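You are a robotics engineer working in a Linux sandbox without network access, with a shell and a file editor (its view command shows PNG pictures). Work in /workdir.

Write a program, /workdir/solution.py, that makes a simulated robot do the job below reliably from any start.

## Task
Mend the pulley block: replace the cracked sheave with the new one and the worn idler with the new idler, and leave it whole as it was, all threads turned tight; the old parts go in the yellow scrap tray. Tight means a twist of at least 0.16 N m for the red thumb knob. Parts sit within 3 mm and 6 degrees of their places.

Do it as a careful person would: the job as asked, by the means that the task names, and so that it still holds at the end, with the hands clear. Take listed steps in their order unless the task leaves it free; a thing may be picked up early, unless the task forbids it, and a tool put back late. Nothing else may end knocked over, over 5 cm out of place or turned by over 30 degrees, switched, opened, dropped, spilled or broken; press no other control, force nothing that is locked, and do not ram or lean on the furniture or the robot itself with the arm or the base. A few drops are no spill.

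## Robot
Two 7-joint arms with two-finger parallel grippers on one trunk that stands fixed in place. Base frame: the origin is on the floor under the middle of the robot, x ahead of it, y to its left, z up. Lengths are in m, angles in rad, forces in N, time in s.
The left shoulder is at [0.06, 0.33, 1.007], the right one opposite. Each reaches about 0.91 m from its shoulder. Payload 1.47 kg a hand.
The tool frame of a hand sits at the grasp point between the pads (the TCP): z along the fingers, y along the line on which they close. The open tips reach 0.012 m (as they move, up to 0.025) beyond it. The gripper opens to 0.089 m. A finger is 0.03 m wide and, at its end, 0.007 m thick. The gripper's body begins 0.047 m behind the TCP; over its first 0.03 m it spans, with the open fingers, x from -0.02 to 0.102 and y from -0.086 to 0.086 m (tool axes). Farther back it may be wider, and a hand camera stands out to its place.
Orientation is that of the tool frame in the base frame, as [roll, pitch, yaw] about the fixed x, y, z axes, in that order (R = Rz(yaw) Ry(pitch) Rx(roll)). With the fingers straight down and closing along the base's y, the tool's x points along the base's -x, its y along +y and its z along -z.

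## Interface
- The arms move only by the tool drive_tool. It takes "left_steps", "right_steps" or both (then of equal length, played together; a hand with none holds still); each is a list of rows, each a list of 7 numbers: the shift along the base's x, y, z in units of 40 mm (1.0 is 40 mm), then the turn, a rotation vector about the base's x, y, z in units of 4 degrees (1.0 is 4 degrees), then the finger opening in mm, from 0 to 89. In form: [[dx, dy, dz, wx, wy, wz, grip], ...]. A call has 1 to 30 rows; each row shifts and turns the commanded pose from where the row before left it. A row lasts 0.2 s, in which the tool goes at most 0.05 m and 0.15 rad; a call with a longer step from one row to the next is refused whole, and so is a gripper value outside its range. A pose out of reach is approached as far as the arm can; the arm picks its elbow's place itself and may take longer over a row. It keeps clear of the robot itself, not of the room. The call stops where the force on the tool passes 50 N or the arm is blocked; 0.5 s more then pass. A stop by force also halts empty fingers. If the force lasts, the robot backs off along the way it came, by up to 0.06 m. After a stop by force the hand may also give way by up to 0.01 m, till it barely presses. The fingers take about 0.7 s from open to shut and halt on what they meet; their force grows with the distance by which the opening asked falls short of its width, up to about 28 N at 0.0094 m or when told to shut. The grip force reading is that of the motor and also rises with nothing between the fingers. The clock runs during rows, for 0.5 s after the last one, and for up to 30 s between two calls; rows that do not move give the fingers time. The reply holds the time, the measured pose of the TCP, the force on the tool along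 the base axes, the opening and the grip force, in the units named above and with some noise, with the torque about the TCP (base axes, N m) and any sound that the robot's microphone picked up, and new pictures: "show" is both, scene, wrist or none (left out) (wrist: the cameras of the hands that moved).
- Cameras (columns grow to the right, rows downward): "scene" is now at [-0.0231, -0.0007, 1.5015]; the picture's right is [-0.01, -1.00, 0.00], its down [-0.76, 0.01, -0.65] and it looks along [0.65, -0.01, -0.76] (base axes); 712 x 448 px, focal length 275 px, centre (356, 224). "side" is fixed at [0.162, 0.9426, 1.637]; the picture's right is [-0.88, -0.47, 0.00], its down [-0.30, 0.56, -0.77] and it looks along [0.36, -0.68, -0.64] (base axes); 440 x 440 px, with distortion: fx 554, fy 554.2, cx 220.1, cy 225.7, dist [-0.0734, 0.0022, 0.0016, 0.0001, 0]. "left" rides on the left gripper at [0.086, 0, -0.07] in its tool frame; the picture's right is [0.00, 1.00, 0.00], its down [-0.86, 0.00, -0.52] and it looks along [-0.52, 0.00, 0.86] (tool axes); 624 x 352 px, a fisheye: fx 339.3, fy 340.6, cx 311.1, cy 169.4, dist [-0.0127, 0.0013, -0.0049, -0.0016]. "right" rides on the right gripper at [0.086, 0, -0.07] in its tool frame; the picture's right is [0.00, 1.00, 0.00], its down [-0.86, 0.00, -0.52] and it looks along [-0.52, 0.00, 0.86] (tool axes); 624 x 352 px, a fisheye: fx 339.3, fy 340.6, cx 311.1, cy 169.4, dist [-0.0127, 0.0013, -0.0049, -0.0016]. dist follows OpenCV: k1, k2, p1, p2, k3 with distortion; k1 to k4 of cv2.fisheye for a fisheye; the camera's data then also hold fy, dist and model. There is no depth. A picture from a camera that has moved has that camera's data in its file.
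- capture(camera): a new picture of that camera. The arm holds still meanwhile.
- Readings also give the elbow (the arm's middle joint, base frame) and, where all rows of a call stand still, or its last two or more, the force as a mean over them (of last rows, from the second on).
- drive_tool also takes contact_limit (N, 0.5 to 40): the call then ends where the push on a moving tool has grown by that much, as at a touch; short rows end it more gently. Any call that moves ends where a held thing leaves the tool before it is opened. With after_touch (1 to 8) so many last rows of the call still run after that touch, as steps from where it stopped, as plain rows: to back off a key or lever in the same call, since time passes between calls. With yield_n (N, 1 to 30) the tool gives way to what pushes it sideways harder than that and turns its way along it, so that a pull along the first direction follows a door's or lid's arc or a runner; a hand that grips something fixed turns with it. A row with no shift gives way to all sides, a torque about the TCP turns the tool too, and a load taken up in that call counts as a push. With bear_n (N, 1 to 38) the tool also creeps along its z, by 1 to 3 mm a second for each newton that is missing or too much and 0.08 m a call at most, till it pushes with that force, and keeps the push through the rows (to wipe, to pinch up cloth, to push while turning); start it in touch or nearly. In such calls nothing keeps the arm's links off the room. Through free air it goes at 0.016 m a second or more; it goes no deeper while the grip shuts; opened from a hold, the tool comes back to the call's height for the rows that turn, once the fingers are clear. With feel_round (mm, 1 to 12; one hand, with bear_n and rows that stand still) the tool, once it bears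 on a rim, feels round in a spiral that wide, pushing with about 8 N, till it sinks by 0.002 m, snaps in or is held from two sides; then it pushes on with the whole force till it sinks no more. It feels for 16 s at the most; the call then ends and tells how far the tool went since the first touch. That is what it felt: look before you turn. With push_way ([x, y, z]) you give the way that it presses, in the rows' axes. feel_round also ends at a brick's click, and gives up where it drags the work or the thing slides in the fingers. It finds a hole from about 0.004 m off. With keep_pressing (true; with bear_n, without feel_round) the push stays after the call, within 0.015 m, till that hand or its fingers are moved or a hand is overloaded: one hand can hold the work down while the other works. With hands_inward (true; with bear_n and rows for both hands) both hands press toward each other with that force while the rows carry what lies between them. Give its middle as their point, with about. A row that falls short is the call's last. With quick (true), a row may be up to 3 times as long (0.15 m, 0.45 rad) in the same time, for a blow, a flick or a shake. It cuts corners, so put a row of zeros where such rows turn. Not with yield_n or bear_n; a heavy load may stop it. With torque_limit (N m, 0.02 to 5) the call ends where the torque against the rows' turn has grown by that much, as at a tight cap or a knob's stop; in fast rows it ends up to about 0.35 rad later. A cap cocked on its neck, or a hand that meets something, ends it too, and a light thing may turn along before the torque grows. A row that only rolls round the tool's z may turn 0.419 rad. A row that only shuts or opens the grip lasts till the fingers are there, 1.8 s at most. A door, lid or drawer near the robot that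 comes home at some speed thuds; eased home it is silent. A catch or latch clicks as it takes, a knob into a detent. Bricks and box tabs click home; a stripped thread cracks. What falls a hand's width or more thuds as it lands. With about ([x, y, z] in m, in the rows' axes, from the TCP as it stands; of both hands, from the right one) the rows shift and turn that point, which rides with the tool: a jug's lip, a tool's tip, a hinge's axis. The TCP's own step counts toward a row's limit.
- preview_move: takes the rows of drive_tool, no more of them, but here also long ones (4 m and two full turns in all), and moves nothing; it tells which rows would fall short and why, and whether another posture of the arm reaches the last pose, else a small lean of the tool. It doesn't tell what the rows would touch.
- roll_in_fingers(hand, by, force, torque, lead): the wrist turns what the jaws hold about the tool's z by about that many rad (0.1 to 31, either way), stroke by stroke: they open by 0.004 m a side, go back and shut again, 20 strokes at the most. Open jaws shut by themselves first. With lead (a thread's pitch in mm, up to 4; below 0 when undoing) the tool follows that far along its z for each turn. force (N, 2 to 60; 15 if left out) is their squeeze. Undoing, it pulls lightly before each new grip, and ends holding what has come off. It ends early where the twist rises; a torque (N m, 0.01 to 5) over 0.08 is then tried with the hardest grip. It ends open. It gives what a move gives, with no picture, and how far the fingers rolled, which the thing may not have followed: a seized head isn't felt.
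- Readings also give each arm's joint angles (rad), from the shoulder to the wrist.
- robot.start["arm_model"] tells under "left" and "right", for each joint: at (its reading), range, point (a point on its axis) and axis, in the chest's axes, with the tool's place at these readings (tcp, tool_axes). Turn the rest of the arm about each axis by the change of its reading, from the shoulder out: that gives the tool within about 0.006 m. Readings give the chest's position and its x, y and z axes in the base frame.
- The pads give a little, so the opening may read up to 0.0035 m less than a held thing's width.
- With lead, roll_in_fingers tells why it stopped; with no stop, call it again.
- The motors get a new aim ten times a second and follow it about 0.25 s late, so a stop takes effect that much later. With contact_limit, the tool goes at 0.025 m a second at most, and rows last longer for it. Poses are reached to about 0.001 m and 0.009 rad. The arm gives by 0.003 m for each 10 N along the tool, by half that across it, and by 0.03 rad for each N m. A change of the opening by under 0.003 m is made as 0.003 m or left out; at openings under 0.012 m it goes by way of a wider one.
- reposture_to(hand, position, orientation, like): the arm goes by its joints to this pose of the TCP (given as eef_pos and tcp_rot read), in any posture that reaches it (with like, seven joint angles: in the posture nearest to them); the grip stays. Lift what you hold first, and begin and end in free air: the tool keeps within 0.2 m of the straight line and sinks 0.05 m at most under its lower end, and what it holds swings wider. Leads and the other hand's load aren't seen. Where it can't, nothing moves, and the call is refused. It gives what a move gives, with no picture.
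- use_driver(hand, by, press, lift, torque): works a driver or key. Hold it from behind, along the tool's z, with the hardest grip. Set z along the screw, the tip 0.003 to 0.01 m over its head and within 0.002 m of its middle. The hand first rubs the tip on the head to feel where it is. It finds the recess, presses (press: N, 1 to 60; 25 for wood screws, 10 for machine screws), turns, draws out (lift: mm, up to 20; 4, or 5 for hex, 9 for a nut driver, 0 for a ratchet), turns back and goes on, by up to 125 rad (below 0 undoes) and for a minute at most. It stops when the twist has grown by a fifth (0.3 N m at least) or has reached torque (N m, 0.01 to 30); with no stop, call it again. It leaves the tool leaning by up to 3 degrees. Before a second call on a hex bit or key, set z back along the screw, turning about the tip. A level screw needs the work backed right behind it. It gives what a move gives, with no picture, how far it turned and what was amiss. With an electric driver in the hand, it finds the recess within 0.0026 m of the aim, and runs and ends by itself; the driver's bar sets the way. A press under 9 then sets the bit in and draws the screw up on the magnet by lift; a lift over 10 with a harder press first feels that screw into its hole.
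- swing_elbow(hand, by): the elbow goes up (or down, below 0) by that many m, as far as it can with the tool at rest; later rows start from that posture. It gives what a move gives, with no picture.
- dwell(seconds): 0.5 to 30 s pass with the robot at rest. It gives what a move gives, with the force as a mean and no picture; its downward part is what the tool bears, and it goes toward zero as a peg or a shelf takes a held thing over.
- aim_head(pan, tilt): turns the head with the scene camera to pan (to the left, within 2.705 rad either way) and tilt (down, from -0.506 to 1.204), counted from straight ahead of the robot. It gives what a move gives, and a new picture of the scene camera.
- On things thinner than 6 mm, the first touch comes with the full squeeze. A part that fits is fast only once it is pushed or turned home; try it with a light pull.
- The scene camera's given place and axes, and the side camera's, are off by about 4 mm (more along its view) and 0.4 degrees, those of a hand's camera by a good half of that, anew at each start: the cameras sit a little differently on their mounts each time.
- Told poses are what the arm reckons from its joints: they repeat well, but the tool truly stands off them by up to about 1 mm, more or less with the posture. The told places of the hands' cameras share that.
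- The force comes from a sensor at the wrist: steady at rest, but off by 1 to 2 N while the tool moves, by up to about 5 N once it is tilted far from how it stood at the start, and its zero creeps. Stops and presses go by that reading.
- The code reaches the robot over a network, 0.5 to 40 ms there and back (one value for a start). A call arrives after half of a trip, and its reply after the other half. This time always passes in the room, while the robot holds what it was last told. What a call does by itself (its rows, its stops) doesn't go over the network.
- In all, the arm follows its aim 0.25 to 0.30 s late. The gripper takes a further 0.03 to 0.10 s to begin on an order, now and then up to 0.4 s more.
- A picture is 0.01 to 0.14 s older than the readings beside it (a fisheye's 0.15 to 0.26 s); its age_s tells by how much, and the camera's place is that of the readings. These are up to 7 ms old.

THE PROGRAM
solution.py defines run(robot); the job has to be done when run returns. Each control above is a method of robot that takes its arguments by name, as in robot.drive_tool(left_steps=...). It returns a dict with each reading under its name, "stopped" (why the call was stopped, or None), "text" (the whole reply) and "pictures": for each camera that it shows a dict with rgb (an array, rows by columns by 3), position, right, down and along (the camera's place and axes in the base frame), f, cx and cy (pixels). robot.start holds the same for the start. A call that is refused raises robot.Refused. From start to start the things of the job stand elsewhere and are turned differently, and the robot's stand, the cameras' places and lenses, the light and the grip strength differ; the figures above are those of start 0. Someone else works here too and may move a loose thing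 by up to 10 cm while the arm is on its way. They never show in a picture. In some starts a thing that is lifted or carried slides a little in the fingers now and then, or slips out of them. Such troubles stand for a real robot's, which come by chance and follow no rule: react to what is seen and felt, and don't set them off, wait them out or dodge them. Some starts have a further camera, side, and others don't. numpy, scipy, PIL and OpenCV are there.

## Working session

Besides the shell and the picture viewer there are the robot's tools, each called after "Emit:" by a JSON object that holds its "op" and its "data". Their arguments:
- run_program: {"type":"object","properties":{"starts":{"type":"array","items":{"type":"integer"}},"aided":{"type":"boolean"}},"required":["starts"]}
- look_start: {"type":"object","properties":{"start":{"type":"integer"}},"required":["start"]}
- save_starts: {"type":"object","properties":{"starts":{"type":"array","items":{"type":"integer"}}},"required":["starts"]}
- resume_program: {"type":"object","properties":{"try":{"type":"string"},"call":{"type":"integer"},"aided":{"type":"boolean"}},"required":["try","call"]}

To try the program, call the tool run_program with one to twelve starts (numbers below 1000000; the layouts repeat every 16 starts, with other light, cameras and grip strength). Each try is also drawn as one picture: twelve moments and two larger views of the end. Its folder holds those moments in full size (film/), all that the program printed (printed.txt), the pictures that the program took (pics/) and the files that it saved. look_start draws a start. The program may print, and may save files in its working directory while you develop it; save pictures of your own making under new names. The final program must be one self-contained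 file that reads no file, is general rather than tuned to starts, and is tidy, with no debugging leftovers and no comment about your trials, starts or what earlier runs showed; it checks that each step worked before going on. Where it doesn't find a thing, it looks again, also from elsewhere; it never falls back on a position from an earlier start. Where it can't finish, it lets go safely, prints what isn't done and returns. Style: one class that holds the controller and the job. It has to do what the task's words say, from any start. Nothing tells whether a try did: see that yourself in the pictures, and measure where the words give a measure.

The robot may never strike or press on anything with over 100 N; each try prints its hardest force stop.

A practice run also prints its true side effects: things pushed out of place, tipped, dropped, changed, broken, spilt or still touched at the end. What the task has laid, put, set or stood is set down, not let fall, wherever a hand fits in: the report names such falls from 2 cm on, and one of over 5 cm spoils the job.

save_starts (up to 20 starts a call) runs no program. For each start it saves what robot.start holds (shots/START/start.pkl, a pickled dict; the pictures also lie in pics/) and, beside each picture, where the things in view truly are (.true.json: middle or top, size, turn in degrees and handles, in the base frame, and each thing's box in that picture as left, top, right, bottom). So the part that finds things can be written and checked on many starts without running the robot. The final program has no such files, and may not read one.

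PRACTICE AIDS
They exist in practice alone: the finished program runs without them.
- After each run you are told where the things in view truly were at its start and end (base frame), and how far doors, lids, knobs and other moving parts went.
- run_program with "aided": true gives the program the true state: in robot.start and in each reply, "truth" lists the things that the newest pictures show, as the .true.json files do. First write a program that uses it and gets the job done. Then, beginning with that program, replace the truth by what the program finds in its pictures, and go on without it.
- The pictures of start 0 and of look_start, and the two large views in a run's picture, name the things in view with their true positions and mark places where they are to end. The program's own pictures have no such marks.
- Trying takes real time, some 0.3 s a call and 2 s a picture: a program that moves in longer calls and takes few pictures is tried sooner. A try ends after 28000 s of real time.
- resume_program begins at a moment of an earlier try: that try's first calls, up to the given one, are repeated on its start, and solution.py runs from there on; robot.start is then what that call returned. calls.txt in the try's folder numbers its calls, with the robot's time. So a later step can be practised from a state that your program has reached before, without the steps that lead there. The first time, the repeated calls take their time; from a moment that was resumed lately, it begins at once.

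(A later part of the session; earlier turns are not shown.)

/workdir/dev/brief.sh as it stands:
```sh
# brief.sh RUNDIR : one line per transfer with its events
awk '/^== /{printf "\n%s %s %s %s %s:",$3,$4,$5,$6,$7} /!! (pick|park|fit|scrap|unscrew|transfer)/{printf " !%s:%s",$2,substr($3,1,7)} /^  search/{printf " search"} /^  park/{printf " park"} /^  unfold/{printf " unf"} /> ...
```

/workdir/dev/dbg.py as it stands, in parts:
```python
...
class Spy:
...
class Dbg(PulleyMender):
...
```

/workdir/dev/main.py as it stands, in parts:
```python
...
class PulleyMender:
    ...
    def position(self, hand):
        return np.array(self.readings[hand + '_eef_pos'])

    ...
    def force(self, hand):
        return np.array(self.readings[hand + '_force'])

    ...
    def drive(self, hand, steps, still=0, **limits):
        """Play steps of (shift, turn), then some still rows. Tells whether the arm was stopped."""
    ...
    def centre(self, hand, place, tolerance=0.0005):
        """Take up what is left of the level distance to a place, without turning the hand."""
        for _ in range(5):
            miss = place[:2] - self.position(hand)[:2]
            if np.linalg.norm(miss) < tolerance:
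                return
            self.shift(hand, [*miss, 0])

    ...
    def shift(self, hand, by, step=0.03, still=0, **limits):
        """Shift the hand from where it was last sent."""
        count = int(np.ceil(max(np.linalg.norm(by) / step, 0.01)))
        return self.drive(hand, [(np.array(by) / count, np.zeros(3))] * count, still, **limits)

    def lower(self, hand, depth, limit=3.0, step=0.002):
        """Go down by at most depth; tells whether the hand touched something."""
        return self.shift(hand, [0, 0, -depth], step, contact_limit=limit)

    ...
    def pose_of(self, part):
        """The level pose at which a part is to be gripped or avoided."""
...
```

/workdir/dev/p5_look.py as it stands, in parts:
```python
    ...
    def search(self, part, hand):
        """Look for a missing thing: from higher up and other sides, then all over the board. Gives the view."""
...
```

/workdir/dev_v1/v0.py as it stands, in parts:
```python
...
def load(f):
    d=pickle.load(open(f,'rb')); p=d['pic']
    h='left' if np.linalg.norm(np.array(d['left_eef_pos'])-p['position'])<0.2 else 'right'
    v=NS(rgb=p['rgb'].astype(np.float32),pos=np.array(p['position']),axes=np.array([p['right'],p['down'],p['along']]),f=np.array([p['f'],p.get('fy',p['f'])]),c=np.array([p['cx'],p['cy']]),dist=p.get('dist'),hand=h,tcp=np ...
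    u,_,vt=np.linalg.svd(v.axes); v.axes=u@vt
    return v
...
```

```bash
cd /workdir; sh dev/brief.sh 013_start2; n=$(grep -n 'transfer new idler' runs/013_start2/log.txt | head -1 | cut -d: -f1); sed -n "$n,+95p" runs/013_start2/log.txt | cut -c1-190
```

```text
 unf unf
knob board t56  : park
knob board t167  : park
bar board t280  : park
spacer board t304  : park
spacer board t325  : park
old idler tray t344 : search
old sheave tray t370 :
new idler pin t393 : search unf search......... thread_on-F......... thread_on-F park
new sheave pin t594 : search........... thread_on-F........... thread_on-F park................
spacer pin t880  : unf
spacer pin t910  :
bar pin t931  :
knob pin t952  : unf..
knob pin t1066  : unf..
END t 1190.3
== transfer new idler pin t393
  pick new idler pin t393
  search new idler left t393
    #258 t396 r n11 d[-319.8 -138.2  146. ] w-0 g69 -> [ 290.4 -459.9 1047.1] F [ 0.3 -0.3  0.4] Tz 0.0 W69.0 J [ 0.4 -1.  -0.6 -1.3] 
    #259 t397 l n4 d[0. 0. 0.] w-80 g89 -> [ 289.7  459.1 1047.4] F [ 0.1  0.2 -0.1] Tz -0.02 W88.9 J [ 2.1  0.8 -2.8  0.1] 
    #260 t400 l n12 d[ 259.8 -175.8 -106.8] w-58 g89 -> [549.8 283.5 940.4] F [0.1 0.5 0.1] Tz -0.02 W88.9 J [ 2.3 -0.2 -2.1  0.1] 
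    #261 look left search
  > locate new idler at [561.5 290.  772.6] rpy[0. 0. 0.] ERR [-2.5  1.   0.6] tyaw -42.0 tilt 0 score 0.93
  unfold left  t400
    #262 t403 l n10 d[-259.7  176.3  106.7] w0 g89 -> [ 289.8  459.9 1047.4] F [0.4 0.3 0.2] Tz -0.02 W88.9 J [ 2.1  0.8 -2.8 -1. ] 
  > unfold [1.32, 0.15, -0.9, 1.78, 0.12, 1.27, 2.44]
    #264 t410 l n9 d[  51.1  190.4 -116.4] w11 g89 -> [561.4 290.4 900.3] F [ 0.1  0.4 -0.1] Tz -0.02 W88.9 J [ 1.   0.3 -1.   2.1] 
    #265 look left examine
  > examine new idler at [562.3 289.5 772.6] rpy[0. 0. 0.] ERR [-1.7  0.5  0.6] tyaw -42.0 tilt 0 sure True
  > plan_pick left lean 0.0 yaw 310 cost 0.95 direct True
    #266 t412 l n3 d[ 0.9 -0.9  0.3] w1 g59 -> [562.4 288.8 900.6] F [-0.1  0.4  0.1] Tz -0.02 W58.9 J [ 1.   0.3 -1.   2.1] 
    #267 look left pick
  > locate new idler at [562.5 289.1 772.6] rpy[0. 0. 0.] ERR [-1.5  0.1  0.6] tyaw -42.0 tilt 0 score 0.95
    #268 t414 l n5 d[  0.1   0.3 -72.8] w-0 g59 -> [562.3 289.4 827.7] F [-0.1  0.3 -0.1] Tz -0.02 W58.9 J [ 0.9  0.4 -0.8  2. ] 
    #269 look left approach
  > locate new idler None
  search new idler left t414
    #270 t416 l n3 d[ 0.   0.  72.9] w-0 g89 -> [562.3 289.2 901. ] F [-0.1  0.1  0. ] Tz -0.02 W88.9 J [ 1.   0.3 -1.   2.1] 
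    #271 t418 l n6 d[0. 0. 0.] w-138 g89 -> [562.3 288.7 900.9] F [ 0.   0.2 -0.3] Tz -0.03 W88.9 J [ 0.7  0.2 -0.6 -0.2] 
    #272 t419 l n3 d[ 0.2  0.4 39.7] w0 g89 -> [562.1 289.4 940.6] F [0.  0.3 0. ] Tz -0.02 W88.9 J [ 0.7  0.2 -0.6 -0.1] 
    #273 look left search
  > locate new idler at [577.1 224.9 772.6] rpy[0. 0. 0.] ERR [-1.9  0.9  0.6] tyaw -39.0 tilt 0 score 0.95
    #274 t421 l n6 d[0. 0. 0.] w-125 g89 -> [562.1 289.7 940.4] F [0.  0.3 0. ] Tz -0.02 W88.9 J [ 0.5  0.1 -0.4 -2.3] 
    #275 t423 l n5 d[ 15.  -64.8 -39.8] w-12 g89 -> [577.4 224.2 900.7] F [0.  0.3 0. ] Tz -0.02 W88.9 J [ 0.6  0.3 -0.4 -2.4] 
    #276 look left examine
  > examine new idler at [577.6 224.8 772.6] rpy[0. 0. 0.] ERR [-1.4  0.8  0.6] tyaw -39.0 tilt 0 sure True
  > plan_pick left lean 0.0 yaw 40 cost 0.89 direct True
    #277 t425 l n3 d[ 0.2  0.6 -0.1] w5 g59 -> [577.6 225.2 900.8] F [0.  0.3 0. ] Tz -0.02 W58.9 J [ 0.6  0.3 -0.4 -2.3] 
    #278 look left pick
  > locate knob at [625.6 130.8 772.6] rpy[   0.    0. 2272.] ERR [-1.4 -0.2  0.6] tyaw 148.0 tilt 0 score 0.91
  > locate new idler at [577.5 224.1 772.6] rpy[0. 0. 0.] ERR [-1.5  0.1  0.6] tyaw -39.0 tilt 0 score 0.88
    #279 t427 l n5 d[ -0.1  -1.1 -73. ] w-0 g59 -> [577.2 224.4 827.6] F [0.1 0.3 0. ] Tz -0.02 W58.9 J [ 0.5  0.4 -0.4 -2.4] 
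    #280 look left approach
  > locate new idler at [578.2 224.5 772.6] rpy[0. 0. 0.] ERR [-0.8  0.5  0.6] tyaw -39.0 tilt 0 score 0.91
    #281 t428 l n2 d[ 1.   0.1 -5.8] w-0 g59 -> [578.5 225.  822. ] F [0.  0.4 0. ] Tz -0.02 W58.9 J [ 0.5  0.4 -0.3 -2.4] 
    #282 t430 l n7 d[  0.    0.  -24.2] w0 g59 con=4.0 -> [578.5 223.7 797.7] F [0.  0.2 0. ] Tz -0.02 W58.9 J [ 0.5  0.5 -0.4 -2.4] 
    #283 t431 l n1 d[0. 0. 0.] w0 g0 -> [578.3 223.9 797.6] F [0.2 0.3 0. ] Tz -0.02 W45.2 J [ 0.5  0.5 -0.4 -2.4] 
  > close_in True
    #284 look left pick
  > measure_grip new idler at [578.5 224.1 772.6] rpy[0. 0. 0.] ERR [-1.5  0.1  0.6] tyaw -39.0 tilt 0 score 0.81 off [-0.4  0.  25. ]
  lift_off left new idler t431
    #285 t433 l n6 d[  0.   0. 103.] w-0 g0 -> [578.5 223.9 900.9] F [ 0.2  0.5 -0.7] Tz -0.02 W45.2 J [ 0.5  0.3 -0.4 -2.3] 
  fit new idler t433
    #286 t437 l n16 d[  41.3 -301.8   -0.3] w40 g0 -> [619.9 -76.9 900. ] F [ 0.1  0.3 -0.6] Tz -0.02 W45.2 J [ 0.8  0.9 -0.3 -1.2] 
    #287 look left carry
  > measure_slide new idler at [620.  -76.5 875. ] rpy[ 0.   0.  39.5] ERR [-1.   0.5  1. ] tyaw 1.0 tilt 0 score 0.67 off [-0.4  0.  25. ]
  > follow_plate plate at [618.4 -29.  772.6] rpy[0.  0.  0.2] ERR [-1.6  1.   0.6] tyaw 0.0 tilt 0 score 0.63
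    #288 t438 l n2 d[ -1.4   0.5 -12.4] w0 g0 -> [618.9 -76.7 888.8] F [ 0.   0.2 -0.5] Tz -0.02 W45.2 J [ 0.8  0.9 -0.3 -1.2] 
    #289 t439 l n2 d[-0.4  0.3 -1.2] w-0 g0 -> [618.2 -76.2 887.3] F [ 0.3  0.7 -0.8] Tz -0.02 W45.2 J [ 0.8  0.9 -0.3 -1.2] 
    #290 t440 l n3 d[  0.   0. -11.] w0 g0 con=3.0 -> [618.5 -76.9 875.8] F [-0.1  0.1 -0.8] Tz -0.03 W45.2 J [ 0.8  0.9 -0.3 -1.2] 
    #291 t443 l n13 d[  0.    0.  -49.2] w0 g0 con=3.0 -> [618.7 -76.6 841.9] F [ 0.5  0.2 -0.7] Tz -0.02 W45.2 J [ 0.8  1.  -0.3 -1.2] stopped in row 11 (left hand): the force on the tool c
    #292 t444 l n1 d[0. 0. 3.] w0 g0 -> [618.7 -76.6 845.4] F [ 0.2  0.2 -0.7] Tz -0.02 W45.2 J [ 0.8  1.  -0.3 -1.2] 
    #293 t444 l n1 d[-0.   1.4  0. ] w0 g0 -> [618.8 -76.4 845.6] F [ 2.6 -2.7 -1.7] Tz -0.02 W45.2 J [ 0.8  1.  -0.3 -1.2] 
    #294 t445 l n1 d[-0.1  1.2  0. ] w0 g0 -> [618.8 -76.3 845.6] F [ 3.2 -3.8 -1.7] Tz -0.02 W45.2 J [ 0.8  0.9 -0.3 -1.2] 
    #295 t446 l n1 d[-0.1  1.1  0. ] w0 g0 -> [618.8 -76.3 845.7] F [ 3.8 -5.2 -2.2] Tz -0.03 W45.2 J [ 0.8  0.9 -0.3 -1.2] 
    #296 t447 l n1 d[-0.1  1.1  0. ] w0 g0 -> [618.8 -76.2 845.7] F [ 4.6 -6.8 -2.9] Tz -0.03 W45.2 J [ 0.8  0.9 -0.3 -1.2] 
    #297 t448 l n1 d[-0.1  1.   0. ] w0 g0 -> [618.7 -76.2 845.7] F [ 5.3 -8.  -3.2] Tz -0.03 W45.2 J [ 0.8  0.9 -0.3 -1.2] 
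    #298 t448 l n5 d[ 0.   0.  -8.8] w0 g0 con=3.0 -> [618.7 -76.1 845.6] F [ 0.5 -0.2 -0.8] Tz -0.02 W45.2 J [ 0.8  0.9 -0.3 -1.2] stopped in row 2 (left hand): the force on the tool change
  > probe off 0.2+1.2j miss [0.2 0.3] sunk -3.7 F [ 0.5 -0.2 -0.8]
    #299 t449 l n1 d[0. 0. 1.] w0 g0 -> [618.7 -76.2 846.4] F [ 0.2 -0.2 -0.9] Tz -0.02 W45.2 J [ 0.8  0.9 -0.3 -1.2] 
    #300 t450 l n1 d[-0.4 -1.4  0. ] w0 g0 -> [618.4 -76.6 846.8] F [ 1.6  0.8 -1.3] Tz -0.02 W45.2 J [ 0.8  0.9 -0.3 -1.2] 
    #301 t451 l n1 d[-0.1 -1.   0. ] w0 g0 -> [618.8 -77.1 846.6] F [0.6 3.2 0.1] Tz -0.02 W45.2 J [ 0.8  0.9 -0.3 -1.2] 
    #302 t452 l n1 d[-0.5 -0.5  0. ] w0 g0 -> [618.7 -77.1 846.6] F [ 1.5  3.2 -0.1] Tz -0.02 W45.2 J [ 0.8  0.9 -0.3 -1.2] 
    #303 t452 l n1 d[-0.4 -0.5  0. ] w0 g0 -> [618.7 -77.1 846.5] F [ 1.5  3.1 -0.1] Tz -0.02 W45.2 J [ 0.8  0.9 -0.3 -1.2] 
    #304 t453 l n1 d[-0.4 -0.5  0. ] w0 g0 -> [618.6 -77.1 846.5] F [ 3.2  3.4 -0.7] Tz -0.02 W45.2 J [ 0.8  0.9 -0.3 -1.2] 
    #305 t455 l n5 d[ 0.   0.  -9.6] w0 g0 con=3.0 -> [618.3 -77.1 842.9] F [ 0.7  1.  -0.9] Tz -0.02 W45.2 J [ 0.8  0.9 -0.3 -1.2] stopped in row 5 (left hand): the force on the tool change
  > probe off -0.2-1.2j miss [-0.2 -0.7] sunk -1.0 F [ 0.7  1.  -0.9]
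    #306 t455 l n1 d[0. 0. 2.] w0 g0 -> [618.6 -77.2 845.4] F [ 0.1  0.9 -0.4] Tz -0.02 W45.2 J [ 0.8  0.9 -0.3 -1.2] 
    #307 t456 l n1 d[-1.   1.6  0. ] w0 g0 -> [618.2 -76.5 845.4] F [ 2.8 -1.8 -1.2] Tz -0.03 W45.2 J [ 0.8  0.9 -0.3 -1.2] 
    #308 t457 l n1 d[-0.6  0.9  0. ] w0 g0 -> [618.2 -76.5 845.4] F [ 3.8 -3.5 -2.4] Tz -0.03 W45.2 J [ 0.8  0.9 -0.3 -1.2] 
    #309 t458 l n1 d[-0.6  0.9  0. ] w0 g0 -> [618.1 -76.4 845.5] F [ 6.1 -4.7 -3. ] Tz -0.03 W45.2 J [ 0.8  0.9 -0.3 -1.2] 
    #310 t458 l n1 d[-0.5  0.8  0. ] w0 g0 -> [618.  -76.4 845.5] F [ 9.2 -7.4 -4. ] Tz -0.03 W45.2 J [ 0.8  0.9 -0.3 -1.2] 
    #311 t459 l n1 d[-0.4  0.8  0. ] w0 g0 -> [618.  -76.3 845.7] F [ 9.6 -8.6 -4.2] Tz -0.03 W45.2 J [ 0.8  0.9 -0.3 -1.2] 
    #312 t460 l n5 d[ 0.   0.  -8.8] w0 g0 con=3.0 -> [618.  -76.3 845.3] F [ 0.4  0.1 -0.6] Tz -0.02 W45.2 J [ 0.8  0.9 -0.3 -1.2] stopped in row 3 (left hand): the force on the tool change
  > probe off -0.9+0.8j miss [-0.5  0.1] sunk -3.4 F [ 0.4  0.1 -0.6]
    #313 t461 l n1 d[0. 0. 1.] w0 g0 -> [618.  -76.5 847.1] F [ 0.2  0.2 -0.8] Tz -0.02 W45.2 J [ 0.8  0.9 -0.3 -1.2] 
    #314 t462 l n1 d[ 1.4 -0.7  0. ] w0 g0 -> [619.1 -76.6 847. ] F [-0.8  0.4 -0.8] Tz -0.02 W45.2 J [ 0.8  0.9 -0.3 -1.2] 
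    #315 t463 l n1 d[ 0.3 -0.6  0. ] w0 g0 -> [619.2 -76.7 847. ] F [-3.5  3.   0.3] Tz -0.02 W45.2 J [ 0.8  0.9 -0.3 -1.2] 
    #316 t464 l n1 d[ 0.2 -0.5  0. ] w0 g0 -> [619.2 -76.7 846.9] F [-3.3  2.9  0. ] Tz -0.02 W45.2 J [ 0.8  0.9 -0.3 -1.2] 
    #317 t464 l n1 d[ 0.2 -0.5  0. ] w0 g0 -> [619.2 -76.8 846.9] F [-4.2  4.5  0.6] Tz -0.02 W45.2 J [ 0.8  0.9 -0.3 -1.2] 
    #318 t465 l n6 d[  0.   0. -10.] w0 g0 con=3.0 -> [619.  -76.7 845.7] F [-3.7  3.4  0.7] Tz -0.03 W45.2 J [ 0.8  0.9 -0.3 -1.2] stopped in row 3 (left hand): the force on the tool change
  > probe off 0.9-0.8j miss [ 0.5 -0.3] sunk -3.8 F [-3.7  3.4  0.7]
    #319 t466 l n1 d[0. 0. 1.] w0 g0 -> [619.  -76.6 845.6] F [-3.6  4.4 -0.6] Tz -0.03 W45.2 J [ 0.8  0.9 -0.3 -1.2] 
    #320 t467 l n1 d[-1.7 -0.2  0. ] w0 g0 -> [618.8 -76.7 845.7] F [-1.7  3.2 -1. ] Tz -0.03 W45.2 J [ 0.8  0.9 -0.3 -1.2] 
    #321 t468 l n1 d[-1.5 -0.1  0. ] w0 g0 -> [618.1 -76.8 846.2] F [ 2.   2.4 -1.9] Tz -0.02 W45.2 J [ 0.8  0.9 -0.3 -1.2] 
    #322 t468 l n1 d[-0.8 -0.   0. ] w0 g0 -> [618.1 -76.8 846.2] F [ 1.9  2.5 -1.7] Tz -0.02 W45.2 J [ 0.8  0.9 -0.3 -1.2] 
    #323 t469 l n1 d[-0.8 -0.   0. ] w0 g0 -> [617.8 -76.6 846.5] F [ 4.3  1.9 -2. ] Tz -0.03 W45.2 J [ 0.8  0.9 -0.3 -1.2] 
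    #324 t470 l n1 d[-0.5 -0.2  0. ] w0 g0 -> [617.8 -76.7 846.6] F [ 4.4  2.8 -2.1] Tz -0.02 W45.2 J [ 0.8  0.9 -0.3 -1.2] 
    #325 t471 l n5 d[ 0.   0.  -9.7] w0 g0 con=3.0 -> [618.  -76.8 846.2] F [ 0.6  1.  -1. ] Tz -0.03 W45.2 J [ 0.8  0.9 -0.3 -1.2] stopped in row 3 (left hand): the force on the tool change
  > probe off -1.1-0.4j miss [-0.5 -0.4] sunk -4.3 F [ 0.6  1.  -1. ]
    #326 t472 l n1 d[0. 0. 1.] w0 g0 -> [618.  -77.  847.4] F [ 0.2  0.8 -0.8] Tz -0.03 W45.2 J [ 0.8  0.9 -0.3 -1.2] 
```

```bash
cd /workdir; cat > dev/t14.py <<'E'
import re,glob,sys
for f in sorted(glob.glob('runs/01[23]_start*/log.txt')):
    L=open(f).read().split('\n')
    for i,l in enumerate(L):
        if l.startswith('  fit ') and 'knob' not in l:
            out=[];j=i+1;off=None
            while j<len(L) and not L[j].startswith(('  fit','==','  park','  release')):
                m=re.search(r'off \[\s*(\S+)\s+(\S+)\s+(\S+)\s*\]',L[j])
                if m and 'measure_slide' in L[j]: off=float(m[3])
                m=re.search(r'follow_plate plate at \[\s*\S+\s+\S+\s+(\S+?)\s*\]',L[j])
                if m: z0=float(m[1])
                if 'con=3.0' in L[j] and 'stopped' in L[j] and off:
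                    m=re.search(r'-> \[\s*(\S+)\s+(\S+)\s+(\S+?)\s*\]',L[j]); out.append('%.1f'%(float(m[3])-off-z0))
                if 'thread_on' in L[j]: out.append(L[j].split()[-1])
                j+=1
            print(f[5:16],l.strip(),' '.join(out[:7]),'...' if len(out)>7 else '',out[-1] if out else '')
E
python3 dev/t14.py; grep -n "stopped" runs/013_start2/calls.txt | head -3; sed -n 289,293p runs/013_start2/calls.txt | cut -c1-300
```

```text
012_start15 fit new idler t415 52.9 True  True
012_start15 fit new sheave t464 24.9 True  True
012_start15 fit spacer t498 52.1 False 52.0 True  True
012_start3/ fit new idler t413 26.4 True  True
012_start3/ fit new sheave t455 44.5 True  True
012_start3/ fit spacer t493 42.8 True  True
012_start3/ fit spacer t516 43.2 True  True
012_start3/ fit bar t543 67.8 54.0 True  True
012_start6/ fit new idler t445 29.7 True  True
012_start6/ fit new sheave t512 52.3 True  True
012_start6/ fit spacer t544 43.4 True  True
012_start6/ fit spacer t583 50.9 True  True
012_start6/ fit bar t612 54.1 True  True
013_start0/ fit new idler t444 24.9 True  True
013_start0/ fit new sheave t474 24.7 True  True
013_start0/ fit spacer t497 43.0 True  True
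013_start0/ fit spacer t517 43.0 True  True
013_start0/ fit bar t541 54.6 True  True
013_start1/ fit new idler t416 25.1 True  True
013_start1/ fit new sheave t445 29.8 32.5 33.3 32.6 34.1 25.0 25.0 ... True
013_start1/ fit spacer t500 43.1 True  True
013_start1/ fit spacer t522 43.1 True  True
013_start1/ fit bar t542 54.6 True  True
013_start15 fit new idler t426 25.3 True  True
013_start15 fit new sheave t461 24.8 True  True
013_start15 fit spacer t486 43.3 True  True
013_start15 fit spacer t512 42.7 True  True
013_start15 fit bar t538 54.4 True  True
013_start2/ fit new idler t433 44.3 48.0 45.3 47.7 48.1 48.6 49.5 ... False
013_start2/ fit new idler t581 24.9 True  True
013_start2/ fit new sheave t612 52.4 53.0 38.2 36.8 41.2 40.0 43.4 ... False
013_start2/ fit new sheave t771 52.2 53.3 46.9 42.2 40.9 47.1 47.0 ... True
013_start2/ fit spacer t897 43.1 True  True
013_start2/ fit spacer t920 43.1 True  True
013_start2/ fit bar t941 54.2 True  True
013_start4/ fit new idler t406   
013_start5/ fit new idler t417 32.1 34.8 31.4 34.9 32.4 34.4 33.3 ... True
013_start5/ fit new sheave t512 24.9 True  True
013_start5/ fit spacer t542 42.6 True  True
013_start5/ fit spacer t564 43.0 True  True
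013_start5/ fit bar t589 54.4 True  True
289 439.0 s drive_tool
290 440.3 s drive_tool
291 443.0 s drive_tool
292 443.7 s drive_tool
293 444.5 s drive_tool
```

```bash
cd /workdir; cat dev/build.sh; ls runs | tail -8; cat > dev/res.py <<'E'


def resumed(robot, snap, call):
    d=pickle.load(open(snap,'rb'))
    m=Dbg.__new__(Dbg); m.__dict__.update(d['state']); m.robot=Spy(robot); m.robot.n=call
    m.readings={k:v for k,v in d.items() if k not in('state','png','pic','stack','truth')}; m.readings.update(robot.start)
    return m
E
cat > dev/e20.py <<'E'
def run(robot):
    m=resumed(robot,'/workdir/runs/013_start2/snap_0287.pkl',290)
    h='left'; part=m.held.part
    def st(tag): 
        print(tag,'z %.1f'%((m.pose_of(part)[2]-m.plate[2])*1e3),m.position(h)[:2]*1e3,'F',m.force(h),'T',np.round(m.readings[h+'_ft_torque'],2).tolist(),np.round(m.readings[h+'_tcp_rot'],3).tolist(),(m.readings['stopped'] or '')[:160])
    p0=m.position(h).copy()
    for k in range(16):
        m.shift(h,[0,0,-0.0035],still=2); st('step')
        if np.linalg.norm(m.force(h))>10 or m.pose_of(part)[2]-m.plate[2]<0.029: break
    def up():
        m.shift(h,[0,0,p0[2]-m.position(h)[2]-0.012],0.005,still=1); st('up')
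    for off in (0.0012,-0.0012j):
        up(); m.centre(h,p0+[off.real,off.imag,0]); st('centred')
        r=m.shift(h,[0,0,-0.044],0.003,contact_limit=8.0,yield_n=1.5); st('yield')
        up(); m.centre(h,p0+[off.real,off.imag,0]); st('centred')
        for k in range(4):
            m.lower(h,m.pose_of(part)[2]-m.plate[2]-0.022,5.0,0.003); st('lower5')
            if m.pose_of(part)[2]-m.plate[2]<0.027: break
        up(); m.centre(h,p0+[off.real,off.imag,0]); st('centred')
        m.drive(h,[],still=20,bear_n=5.0,yield_n=1.5); st('bear'); print(m.readings['text'][-300:])
E
cat dev/main.py dev/dbg.py dev/res.py dev/e20.py > solution.py
```

```text
cd /workdir; cat dev/p[0-9]_*.py > dev/main.py; if [ "$1" = final ]; then cp dev/main.py solution.py; else cat dev/main.py dev/dbg.py > solution.py; fi; python -m py_compile solution.py && wc -l dev/main.py; python -m pyflakes dev/main.py 2>/dev/null
012_start3
012_start6
013_start0
013_start1
013_start15
013_start2
013_start4
013_start5
```

Emit:
{"op": "resume_program", "data": {"try": "013_start2", "call": 290, "aided": true}}

```text
start 2: the program ran to its end; ended at 505 s after 44 calls; force stops 0; side effects: pb sheave1 is still touched; picture: runs/014_start2/film.png
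truly, at the start (base frame, m): new sheave middle [0.545, 0.147, 0.781], turned 99.0 degrees; new idler middle [0.564, 0.289, 0.781], turned -132.0 degrees; cable keeper middle [0.62, -0.03, 0.806], turned -90.0 degrees; cover bar middle [0.62, -0.03, 0.83], turned -90.0 degrees; red thumb knob middle [0.62, 0.017, 0.845], turned -90.0 degrees; red thumb knob middle [0.62, -0.077, 0.845], turned -90.0 degrees; cracked sheave middle [0.62, 0.017, 0.806], turned -90.0 degrees; worn idler middle [0.62, -0.077, 0.806], turned -90.0 degrees; scrap top [0.61, -0.29, 0.776], turned -90.0 degrees; yellow scrap tray middle [0.61, -0.29, 0.784], turned -90.0 degrees; pulley bracket middle [0.62, -0.03, 0.809], turned -90.0 degrees; pulley board middle [0.65, -0.03, 0.766], turned -90.0 degrees
truly, at the end (base frame, m): brass spacer middle [0.552, -0.159, 0.777], turned 119.0 degrees; new sheave middle [0.545, 0.147, 0.781], turned 99.0 degrees; brass spacer middle [0.617, -0.169, 0.777], turned -90.0 degrees; new idler middle [0.62, -0.077, 0.806], turned -88.0 degrees; cable keeper middle [0.62, -0.03, 0.806], turned -90.0 degrees; cover bar middle [0.738, -0.279, 0.776], turned -90.0 degrees; red thumb knob middle [0.627, 0.131, 0.782], turned 58.0 degrees; red thumb knob middle [0.717, -0.167, 0.782], turned 42.0 degrees; cracked sheave middle [0.61, -0.32, 0.785], turned -89.0 degrees; worn idler middle [0.607, -0.26, 0.785], turned -69.0 degrees; scrap top [0.61, -0.29, 0.776], turned -90.0 degrees; pulley bracket middle [0.62, -0.03, 0.809], turned -90.0 degrees; pulley board middle [0.65, -0.03, 0.766], turned -90.0 degrees; yellow scrap tray middle [0.61, -0.29, 0.784], turned -90.0 degrees; pulley block leaflet middle [0.929, 0.113, 0.893], turned -89.0 degrees
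truly, parts that move: check scale tare button slides from 0 (shut) to 2 (open) mm: -0 at the start, -0 to -0 on the way, -0 at the end
974, -0.581, 2.403, -0.475, 1.623, -1.339]
right_elbow: [-0.125, -0.4489, 1.2079]
left joints allow a turn about the tool's z of: [2.094, -4.538]
chest position: [-0.0001, -0.0002, 1.0071]
chest axes: [[1.0, 0.0, 0.0001], [0.0, 1.0, 0.0], [-0.0001, 0.0, 1.0]]
head pan, tilt: [-0.117, 0.874]
up z 61.8 [618.6 -76.2] F [ 0.1 -0.1 -0.8] T [0.01, 0.03, -0.02] [3.142, -0.003, -1.74] 
centred z 61.2 [618.5 -78.1] F [ 0.2  0.  -0.4] T [-0.02, 0.04, -0.03] [3.142, -0.003, -1.74] 
yield z 52.5 [618.5 -78.5] F [0.3 0.2 0.3] T [-0.03, 0.04, -0.02] [3.14, -0.003, -1.74] stopped in row 7 (left hand): the force on the tool changed by as much as was asked; the commanded pose now lies on the row's line, as far along as the tool got
up z 65.7 [618.5 -78.3] F [ 0.1  0.2 -0.6] T [-0.04, 0.03, -0.03] [3.142, -0.003, -1.74] 
centred z 65.4 [617.9 -77.7] F [ 0.4  0.6 -0.6] T [-0.03, 0.01, -0.02] [3.142, -0.003, -1.74] 
lower5 z 52.4 [618.4 -78.1] F [0.  0.4 0.4] T [-0.03, 0.03, -0.02] [3.14, -0.003, -1.74] stopped in row 8 (left hand): the force on the tool changed by as much as was asked; the commanded pose now lies on the row's line, as far along as the tool got
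lower5 z 52.4 [618.7 -78.1] F [0.  0.3 0.3] T [-0.01, 0.06, -0.02] [-3.14, -0.005, -1.742] stopped in row 3 (left hand): the force on the tool changed by as much as was asked; the commanded pose now lies on the row's line, as far along as the tool got
lower5 z 52.4 [618.3 -78. ] F [-0.1  0.4  0.3] T [-0.02, 0.04, -0.02] [-3.14, -0.005, -1.742] stopped in row 3 (left hand): the force on the tool changed by as much as was asked; the commanded pose now lies on the row's line, as far along as the tool got
lower5 z 52.4 [618.5 -78.1] F [0.  0.4 0.6] T [-0.04, 0.06, -0.02] [-3.14, -0.005, -1.742] stopped in row 3 (left hand): the force on the tool changed by as much as was asked; the commanded pose now lies on the row's line, as far along as the tool got
up z 65.6 [618.  -77.8] F [ 0.   0.3 -0.7] T [-0.05, 0.02, -0.03] [-3.138, -0.005, -1.742] 
centred z 65.6 [618.  -77.8] F [ 0.   0.3 -0.7] T [-0.05, 0.02, -0.03] [-3.138, -0.005, -1.742] 
bear z 24.9 [618.9 -76.9] F [0.3 1.3 4. ] T [-0.01, 0.05, -0.02] [-3.136, -0.007, -1.742] 
0.44, -0.974, -0.581, 2.403, -0.475, 1.623, -1.339]
right_elbow: [-0.125, -0.4489, 1.2079]
left joints allow a turn about the tool's z of: [2.094, -4.538]
chest position: [-0.0001, -0.0002, 1.0071]
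chest axes: [[1.0, 0.0, 0.0001], [0.0, 1.0, 0.0], [-0.0001, 0.0, 1.0]]
head pan, tilt: [-0.117, 0.874]
```

```bash
cd /workdir; grep -E '^(step|up|centred|yield|lower5|bear)' runs/014_start2/printed.txt | cut -c1-135 | head -30; grep -A12 '^bear' runs/014_start2/printed.txt | head -3 | cut -c1-100; grep '^    #' runs/014_start2/log.txt | grep bea | cut -c1-260
```

```text
step z 75.0 [618.3 -76.5] F [ 0.   0.2 -0.6] T [-0.03, 0.02, -0.02] [-3.14, 0.0, -1.74] 
step z 71.3 [618.4 -76.5] F [-0.1  0.3 -0.7] T [-0.04, 0.0, -0.02] [-3.14, 0.0, -1.74] 
step z 67.7 [618.4 -76.6] F [ 0.1  0.1 -0.7] T [-0.03, 0.03, -0.02] [-3.14, 0.0, -1.74] 
step z 64.1 [618.1 -76.7] F [-0.2  0.5 -0.6] T [-0.07, -0.02, -0.02] [-3.14, 0.0, -1.74] 
step z 61.1 [618.1 -76.8] F [ 0.   0.2 -0.7] T [-0.04, 0.02, -0.02] [-3.14, 0.0, -1.74] 
step z 57.2 [618.2 -76.5] F [ 0.1  0.2 -0.7] T [-0.04, 0.03, -0.02] [-3.14, 0.0, -1.74] 
step z 53.5 [618.4 -76.6] F [-0.2  0.4 -0.6] T [-0.06, -0.01, -0.02] [-3.14, 0.0, -1.74] 
step z 50.4 [618.6 -76.5] F [ 1.   0.2 -1. ] T [-0.07, -0.02, -0.02] [-3.14, 0.0, -1.74] 
step z 47.2 [618.7 -76.8] F [ 0.1  0.1 -0.8] T [-0.04, -0.01, -0.02] [-3.14, 0.0, -1.74] 
step z 43.3 [618.7 -76.7] F [-0.1  0.2 -0.6] T [-0.05, -0.01, -0.02] [-3.14, 0.0, -1.74] 
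step z 39.9 [618.8 -76.7] F [ 0.2 -0.1 -0.8] T [-0.01, 0.02, -0.02] [-3.14, 0.0, -1.74] 
step z 36.9 [618.4 -76.6] F [ 2.5 -0.5 -1. ] T [-0.06, 0.01, -0.02] [-3.138, -0.002, -1.74] 
step z 32.2 [618.6 -76.6] F [ 0.5  0.2 -0.6] T [-0.05, 0.04, -0.02] [-3.139, 0.0, -1.74] 
step z 29.1 [618.6 -76.6] F [ 2.6 -0.5 -1.1] T [-0.06, 0.0, -0.02] [-3.138, 0.0, -1.74] 
step z 25.5 [618.5 -76.6] F [ 0.4  0.  -0.8] T [-0.05, -0.01, -0.02] [-3.139, 0.0, -1.74] 
up z 66.1 [618.6 -76.2] F [ 0.1  0.4 -0.9] T [-0.07, 0.04, -0.02] [-3.139, 0.0, -1.74] 
centred z 66.1 [618.7 -76.3] F [ 0.   0.2 -0.7] T [-0.04, 0.01, -0.02] [-3.139, 0.0, -1.74] 
yield z 25.2 [619.4 -76.8] F [-0.7  1.1  3. ] T [-0.04, 0.04, -0.03] [-3.139, 0.0, -1.74] 
up z 63.3 [618.6 -76.7] F [ 0.1  0.2 -0.9] T [-0.04, 0.03, -0.02] [-3.139, 0.0, -1.74] 
centred z 62.9 [619.6 -77. ] F [ 0.1  0.2 -0.9] T [-0.04, 0.03, -0.02] [-3.139, 0.0, -1.74] 
lower5 z 25.0 [619.6 -76.7] F [-1.6  1.3  3.4] T [-0.01, 0.07, -0.02] [-3.139, 0.0, -1.74] 
up z 63.0 [619.8 -77. ] F [ 0.   0.2 -0.7] T [-0.04, 0.02, -0.02] [-3.139, 0.0, -1.74] 
centred z 63.0 [618.7 -76.7] F [ 0.2  0.3 -0.8] T [-0.05, 0.04, -0.02] [-3.139, 0.0, -1.74] 
bear z 25.0 [618.9 -77. ] F [0.3 0.2 4.2] T [-0.05, 0.03, -0.02] [3.142, -0.003, -1.74] 
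up z 61.8 [618.6 -76.2] F [ 0.1 -0.1 -0.8] T [0.01, 0.03, -0.02] [3.142, -0.003, -1.74] 
centred z 61.2 [618.5 -78.1] F [ 0.2  0.  -0.4] T [-0.02, 0.04, -0.03] [3.142, -0.003, -1.74] 
yield z 52.5 [618.5 -78.5] F [0.3 0.2 0.3] T [-0.03, 0.04, -0.02] [3.14, -0.003, -1.74] stopped in row 7 (left hand): the force on the 
up z 65.7 [618.5 -78.3] F [ 0.1  0.2 -0.6] T [-0.04, 0.03, -0.03] [3.142, -0.003, -1.74] 
centred z 65.4 [617.9 -77.7] F [ 0.4  0.6 -0.6] T [-0.03, 0.01, -0.02] [3.142, -0.003, -1.74] 
lower5 z 52.4 [618.4 -78.1] F [0.  0.4 0.4] T [-0.03, 0.03, -0.02] [3.14, -0.003, -1.74] stopped in row 8 (left hand): the force on the
bear z 25.0 [618.9 -77. ] F [0.3 0.2 4.2] T [-0.05, 0.03, -0.02] [3.142, -0.003, -1.74] 
0.44, -0.974, -0.581, 2.403, -0.475, 1.623, -1.339]
right_elbow: [-0.125, -0.4489, 1.2079]
    #322 t486 l n20 d[0. 0. 0.] w0 g0 bea=5.0 yie=1.5 -> [618.9 -77.  822.6] F [0.3 0.2 4.2] Tz -0.02 W45.2 J [ 0.8  1.  -0.2 -1.2] 
    #334 t505 l n20 d[0. 0. 0.] w0 g0 bea=5.0 yie=1.5 -> [618.9 -76.9 822.5] F [0.3 1.3 4. ] Tz -0.02 W45.2 J [ 0.7  1.  -0.2 -1.2] 
```

```bash
cd /workdir; grep -H '> tighten' runs/01[23]_start*/log.txt | cut -c6-90; f=$(grep -l 'tighten True Tz 0.5' runs/013_start*/log.txt | head -1); echo $f; grep -B12 'tighten True Tz 0.5' $f | cut -c1-150
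```

```text
013_start0/log.txt:  > tighten True Tz 0.29 zero 0.01 raised 0.1
013_start0/log.txt:  > tighten True Tz 0.31 zero 0.01 raised 0.0
013_start1/log.txt:  > tighten True Tz 0.29 zero -0.01 raised 0.0
013_start1/log.txt:  > tighten True Tz 0.3 zero 0.01 raised 0.0
013_start15/log.txt:  > tighten True Tz 0.28 zero -0.01 raised 0.0
013_start15/log.txt:  > tighten True Tz 0.29 zero 0.0 raised 0.0
013_start2/log.txt:  > tighten True Tz 0.54 zero -0.02 raised 0.0
013_start2/log.txt:  > tighten True Tz 0.29 zero 0.01 raised 0.0
013_start5/log.txt:  > tighten True Tz 0.27 zero -0.02 raised 0.0
013_start5/log.txt:  > tighten True Tz 0.32 zero 0.01 raised 0.0
runs/013_start2/log.txt
    #867 t1045 l n2 d[ 0.  -0.2  1. ] w-0 g45 -> [618.   17.2 865.6] F [-0.5  0.5 -0.6] Tz -0.02 W44.9 J [ 1.   0.8 -0.7  2.1] 
    #868 t1047 l n1 d[0. 0. 0.] w0 g0 -> [617.5  17.  865.7] F [-0.8  0.4 -0.5] Tz -0.02 W32.8 J [ 1.   0.8 -0.7  2.1] 
    #869 t1050 l n13 d[-0.7  0.2 -1. ] w-288 g0 tor=0.12 -> [617.3  16.7 864.7] F [ 0.7 -1.2 -0.4] Tz 0.01 W32.8 J [ 0.3  0.7  0.2 -2.6] 
    #870 t1051 l n1 d[0. 0. 0.] w0 g45 -> [617.2  17.  864.3] F [-0.4  0.6 -0.5] Tz -0.03 W44.9 J [ 0.3  0.7  0.2 -2.6] 
    #871 t1055 l n13 d[0. 0. 0.] w288 g45 -> [616.9  17.6 864.3] F [-0.4  0.4 -0.7] Tz -0.02 W44.9 J [ 1.   0.8 -0.7  2.1] 
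    #872 t1056 l n2 d[ 1.1 -0.7 -0. ] w-0 g45 -> [617.9  16.3 864.4] F [-0.4  0.4 -0.5] Tz -0.02 W44.9 J [ 1.   0.8 -0.7  2.1] 
    #873 t1057 l n1 d[0. 0. 0.] w0 g0 -> [617.6  16.1 864.3] F [ 0.1 -1.7 -0.8] Tz 0.0 W32.8 J [ 1.   0.8 -0.7  2.1] 
    #874 t1059 l n13 d[ 0.1  0.9 -1. ] w-288 g0 tor=0.12 -> [616.7  17.  863.8] F [-1.5  1.4 -0.4] Tz -0.05 W32.4 J [ 0.7  0.7 -0.2 -0.1] stopped in r
    #875 t1060 l n3 d[0. 0. 0.] w-3 g0 -> [616.7  17.  863.8] F [-0.5  0.6 -0.6] Tz 0.23 W32.4 J [ 0.7  0.7 -0.2 -0.2] 
    #876 t1061 l n3 d[0. 0. 0.] w-3 g0 -> [616.7  17.1 863.8] F [-0.4  0.4 -0.7] Tz 0.25 W32.4 J [ 0.7  0.7 -0.2 -0.2] 
    #877 t1062 l n3 d[0. 0. 0.] w-3 g0 -> [616.8  17.1 863.8] F [-0.5  0.3 -0.7] Tz 0.22 W32.4 J [ 0.7  0.7 -0.2 -0.3] 
    #878 t1063 l n3 d[0. 0. 0.] w-3 g0 -> [616.8  17.2 863.8] F [-0.6  0.2 -0.6] Tz 0.54 W32.4 J [ 0.6  0.7 -0.2 -0.3] 
  > tighten True Tz 0.54 zero -0.02 raised 0.0
```

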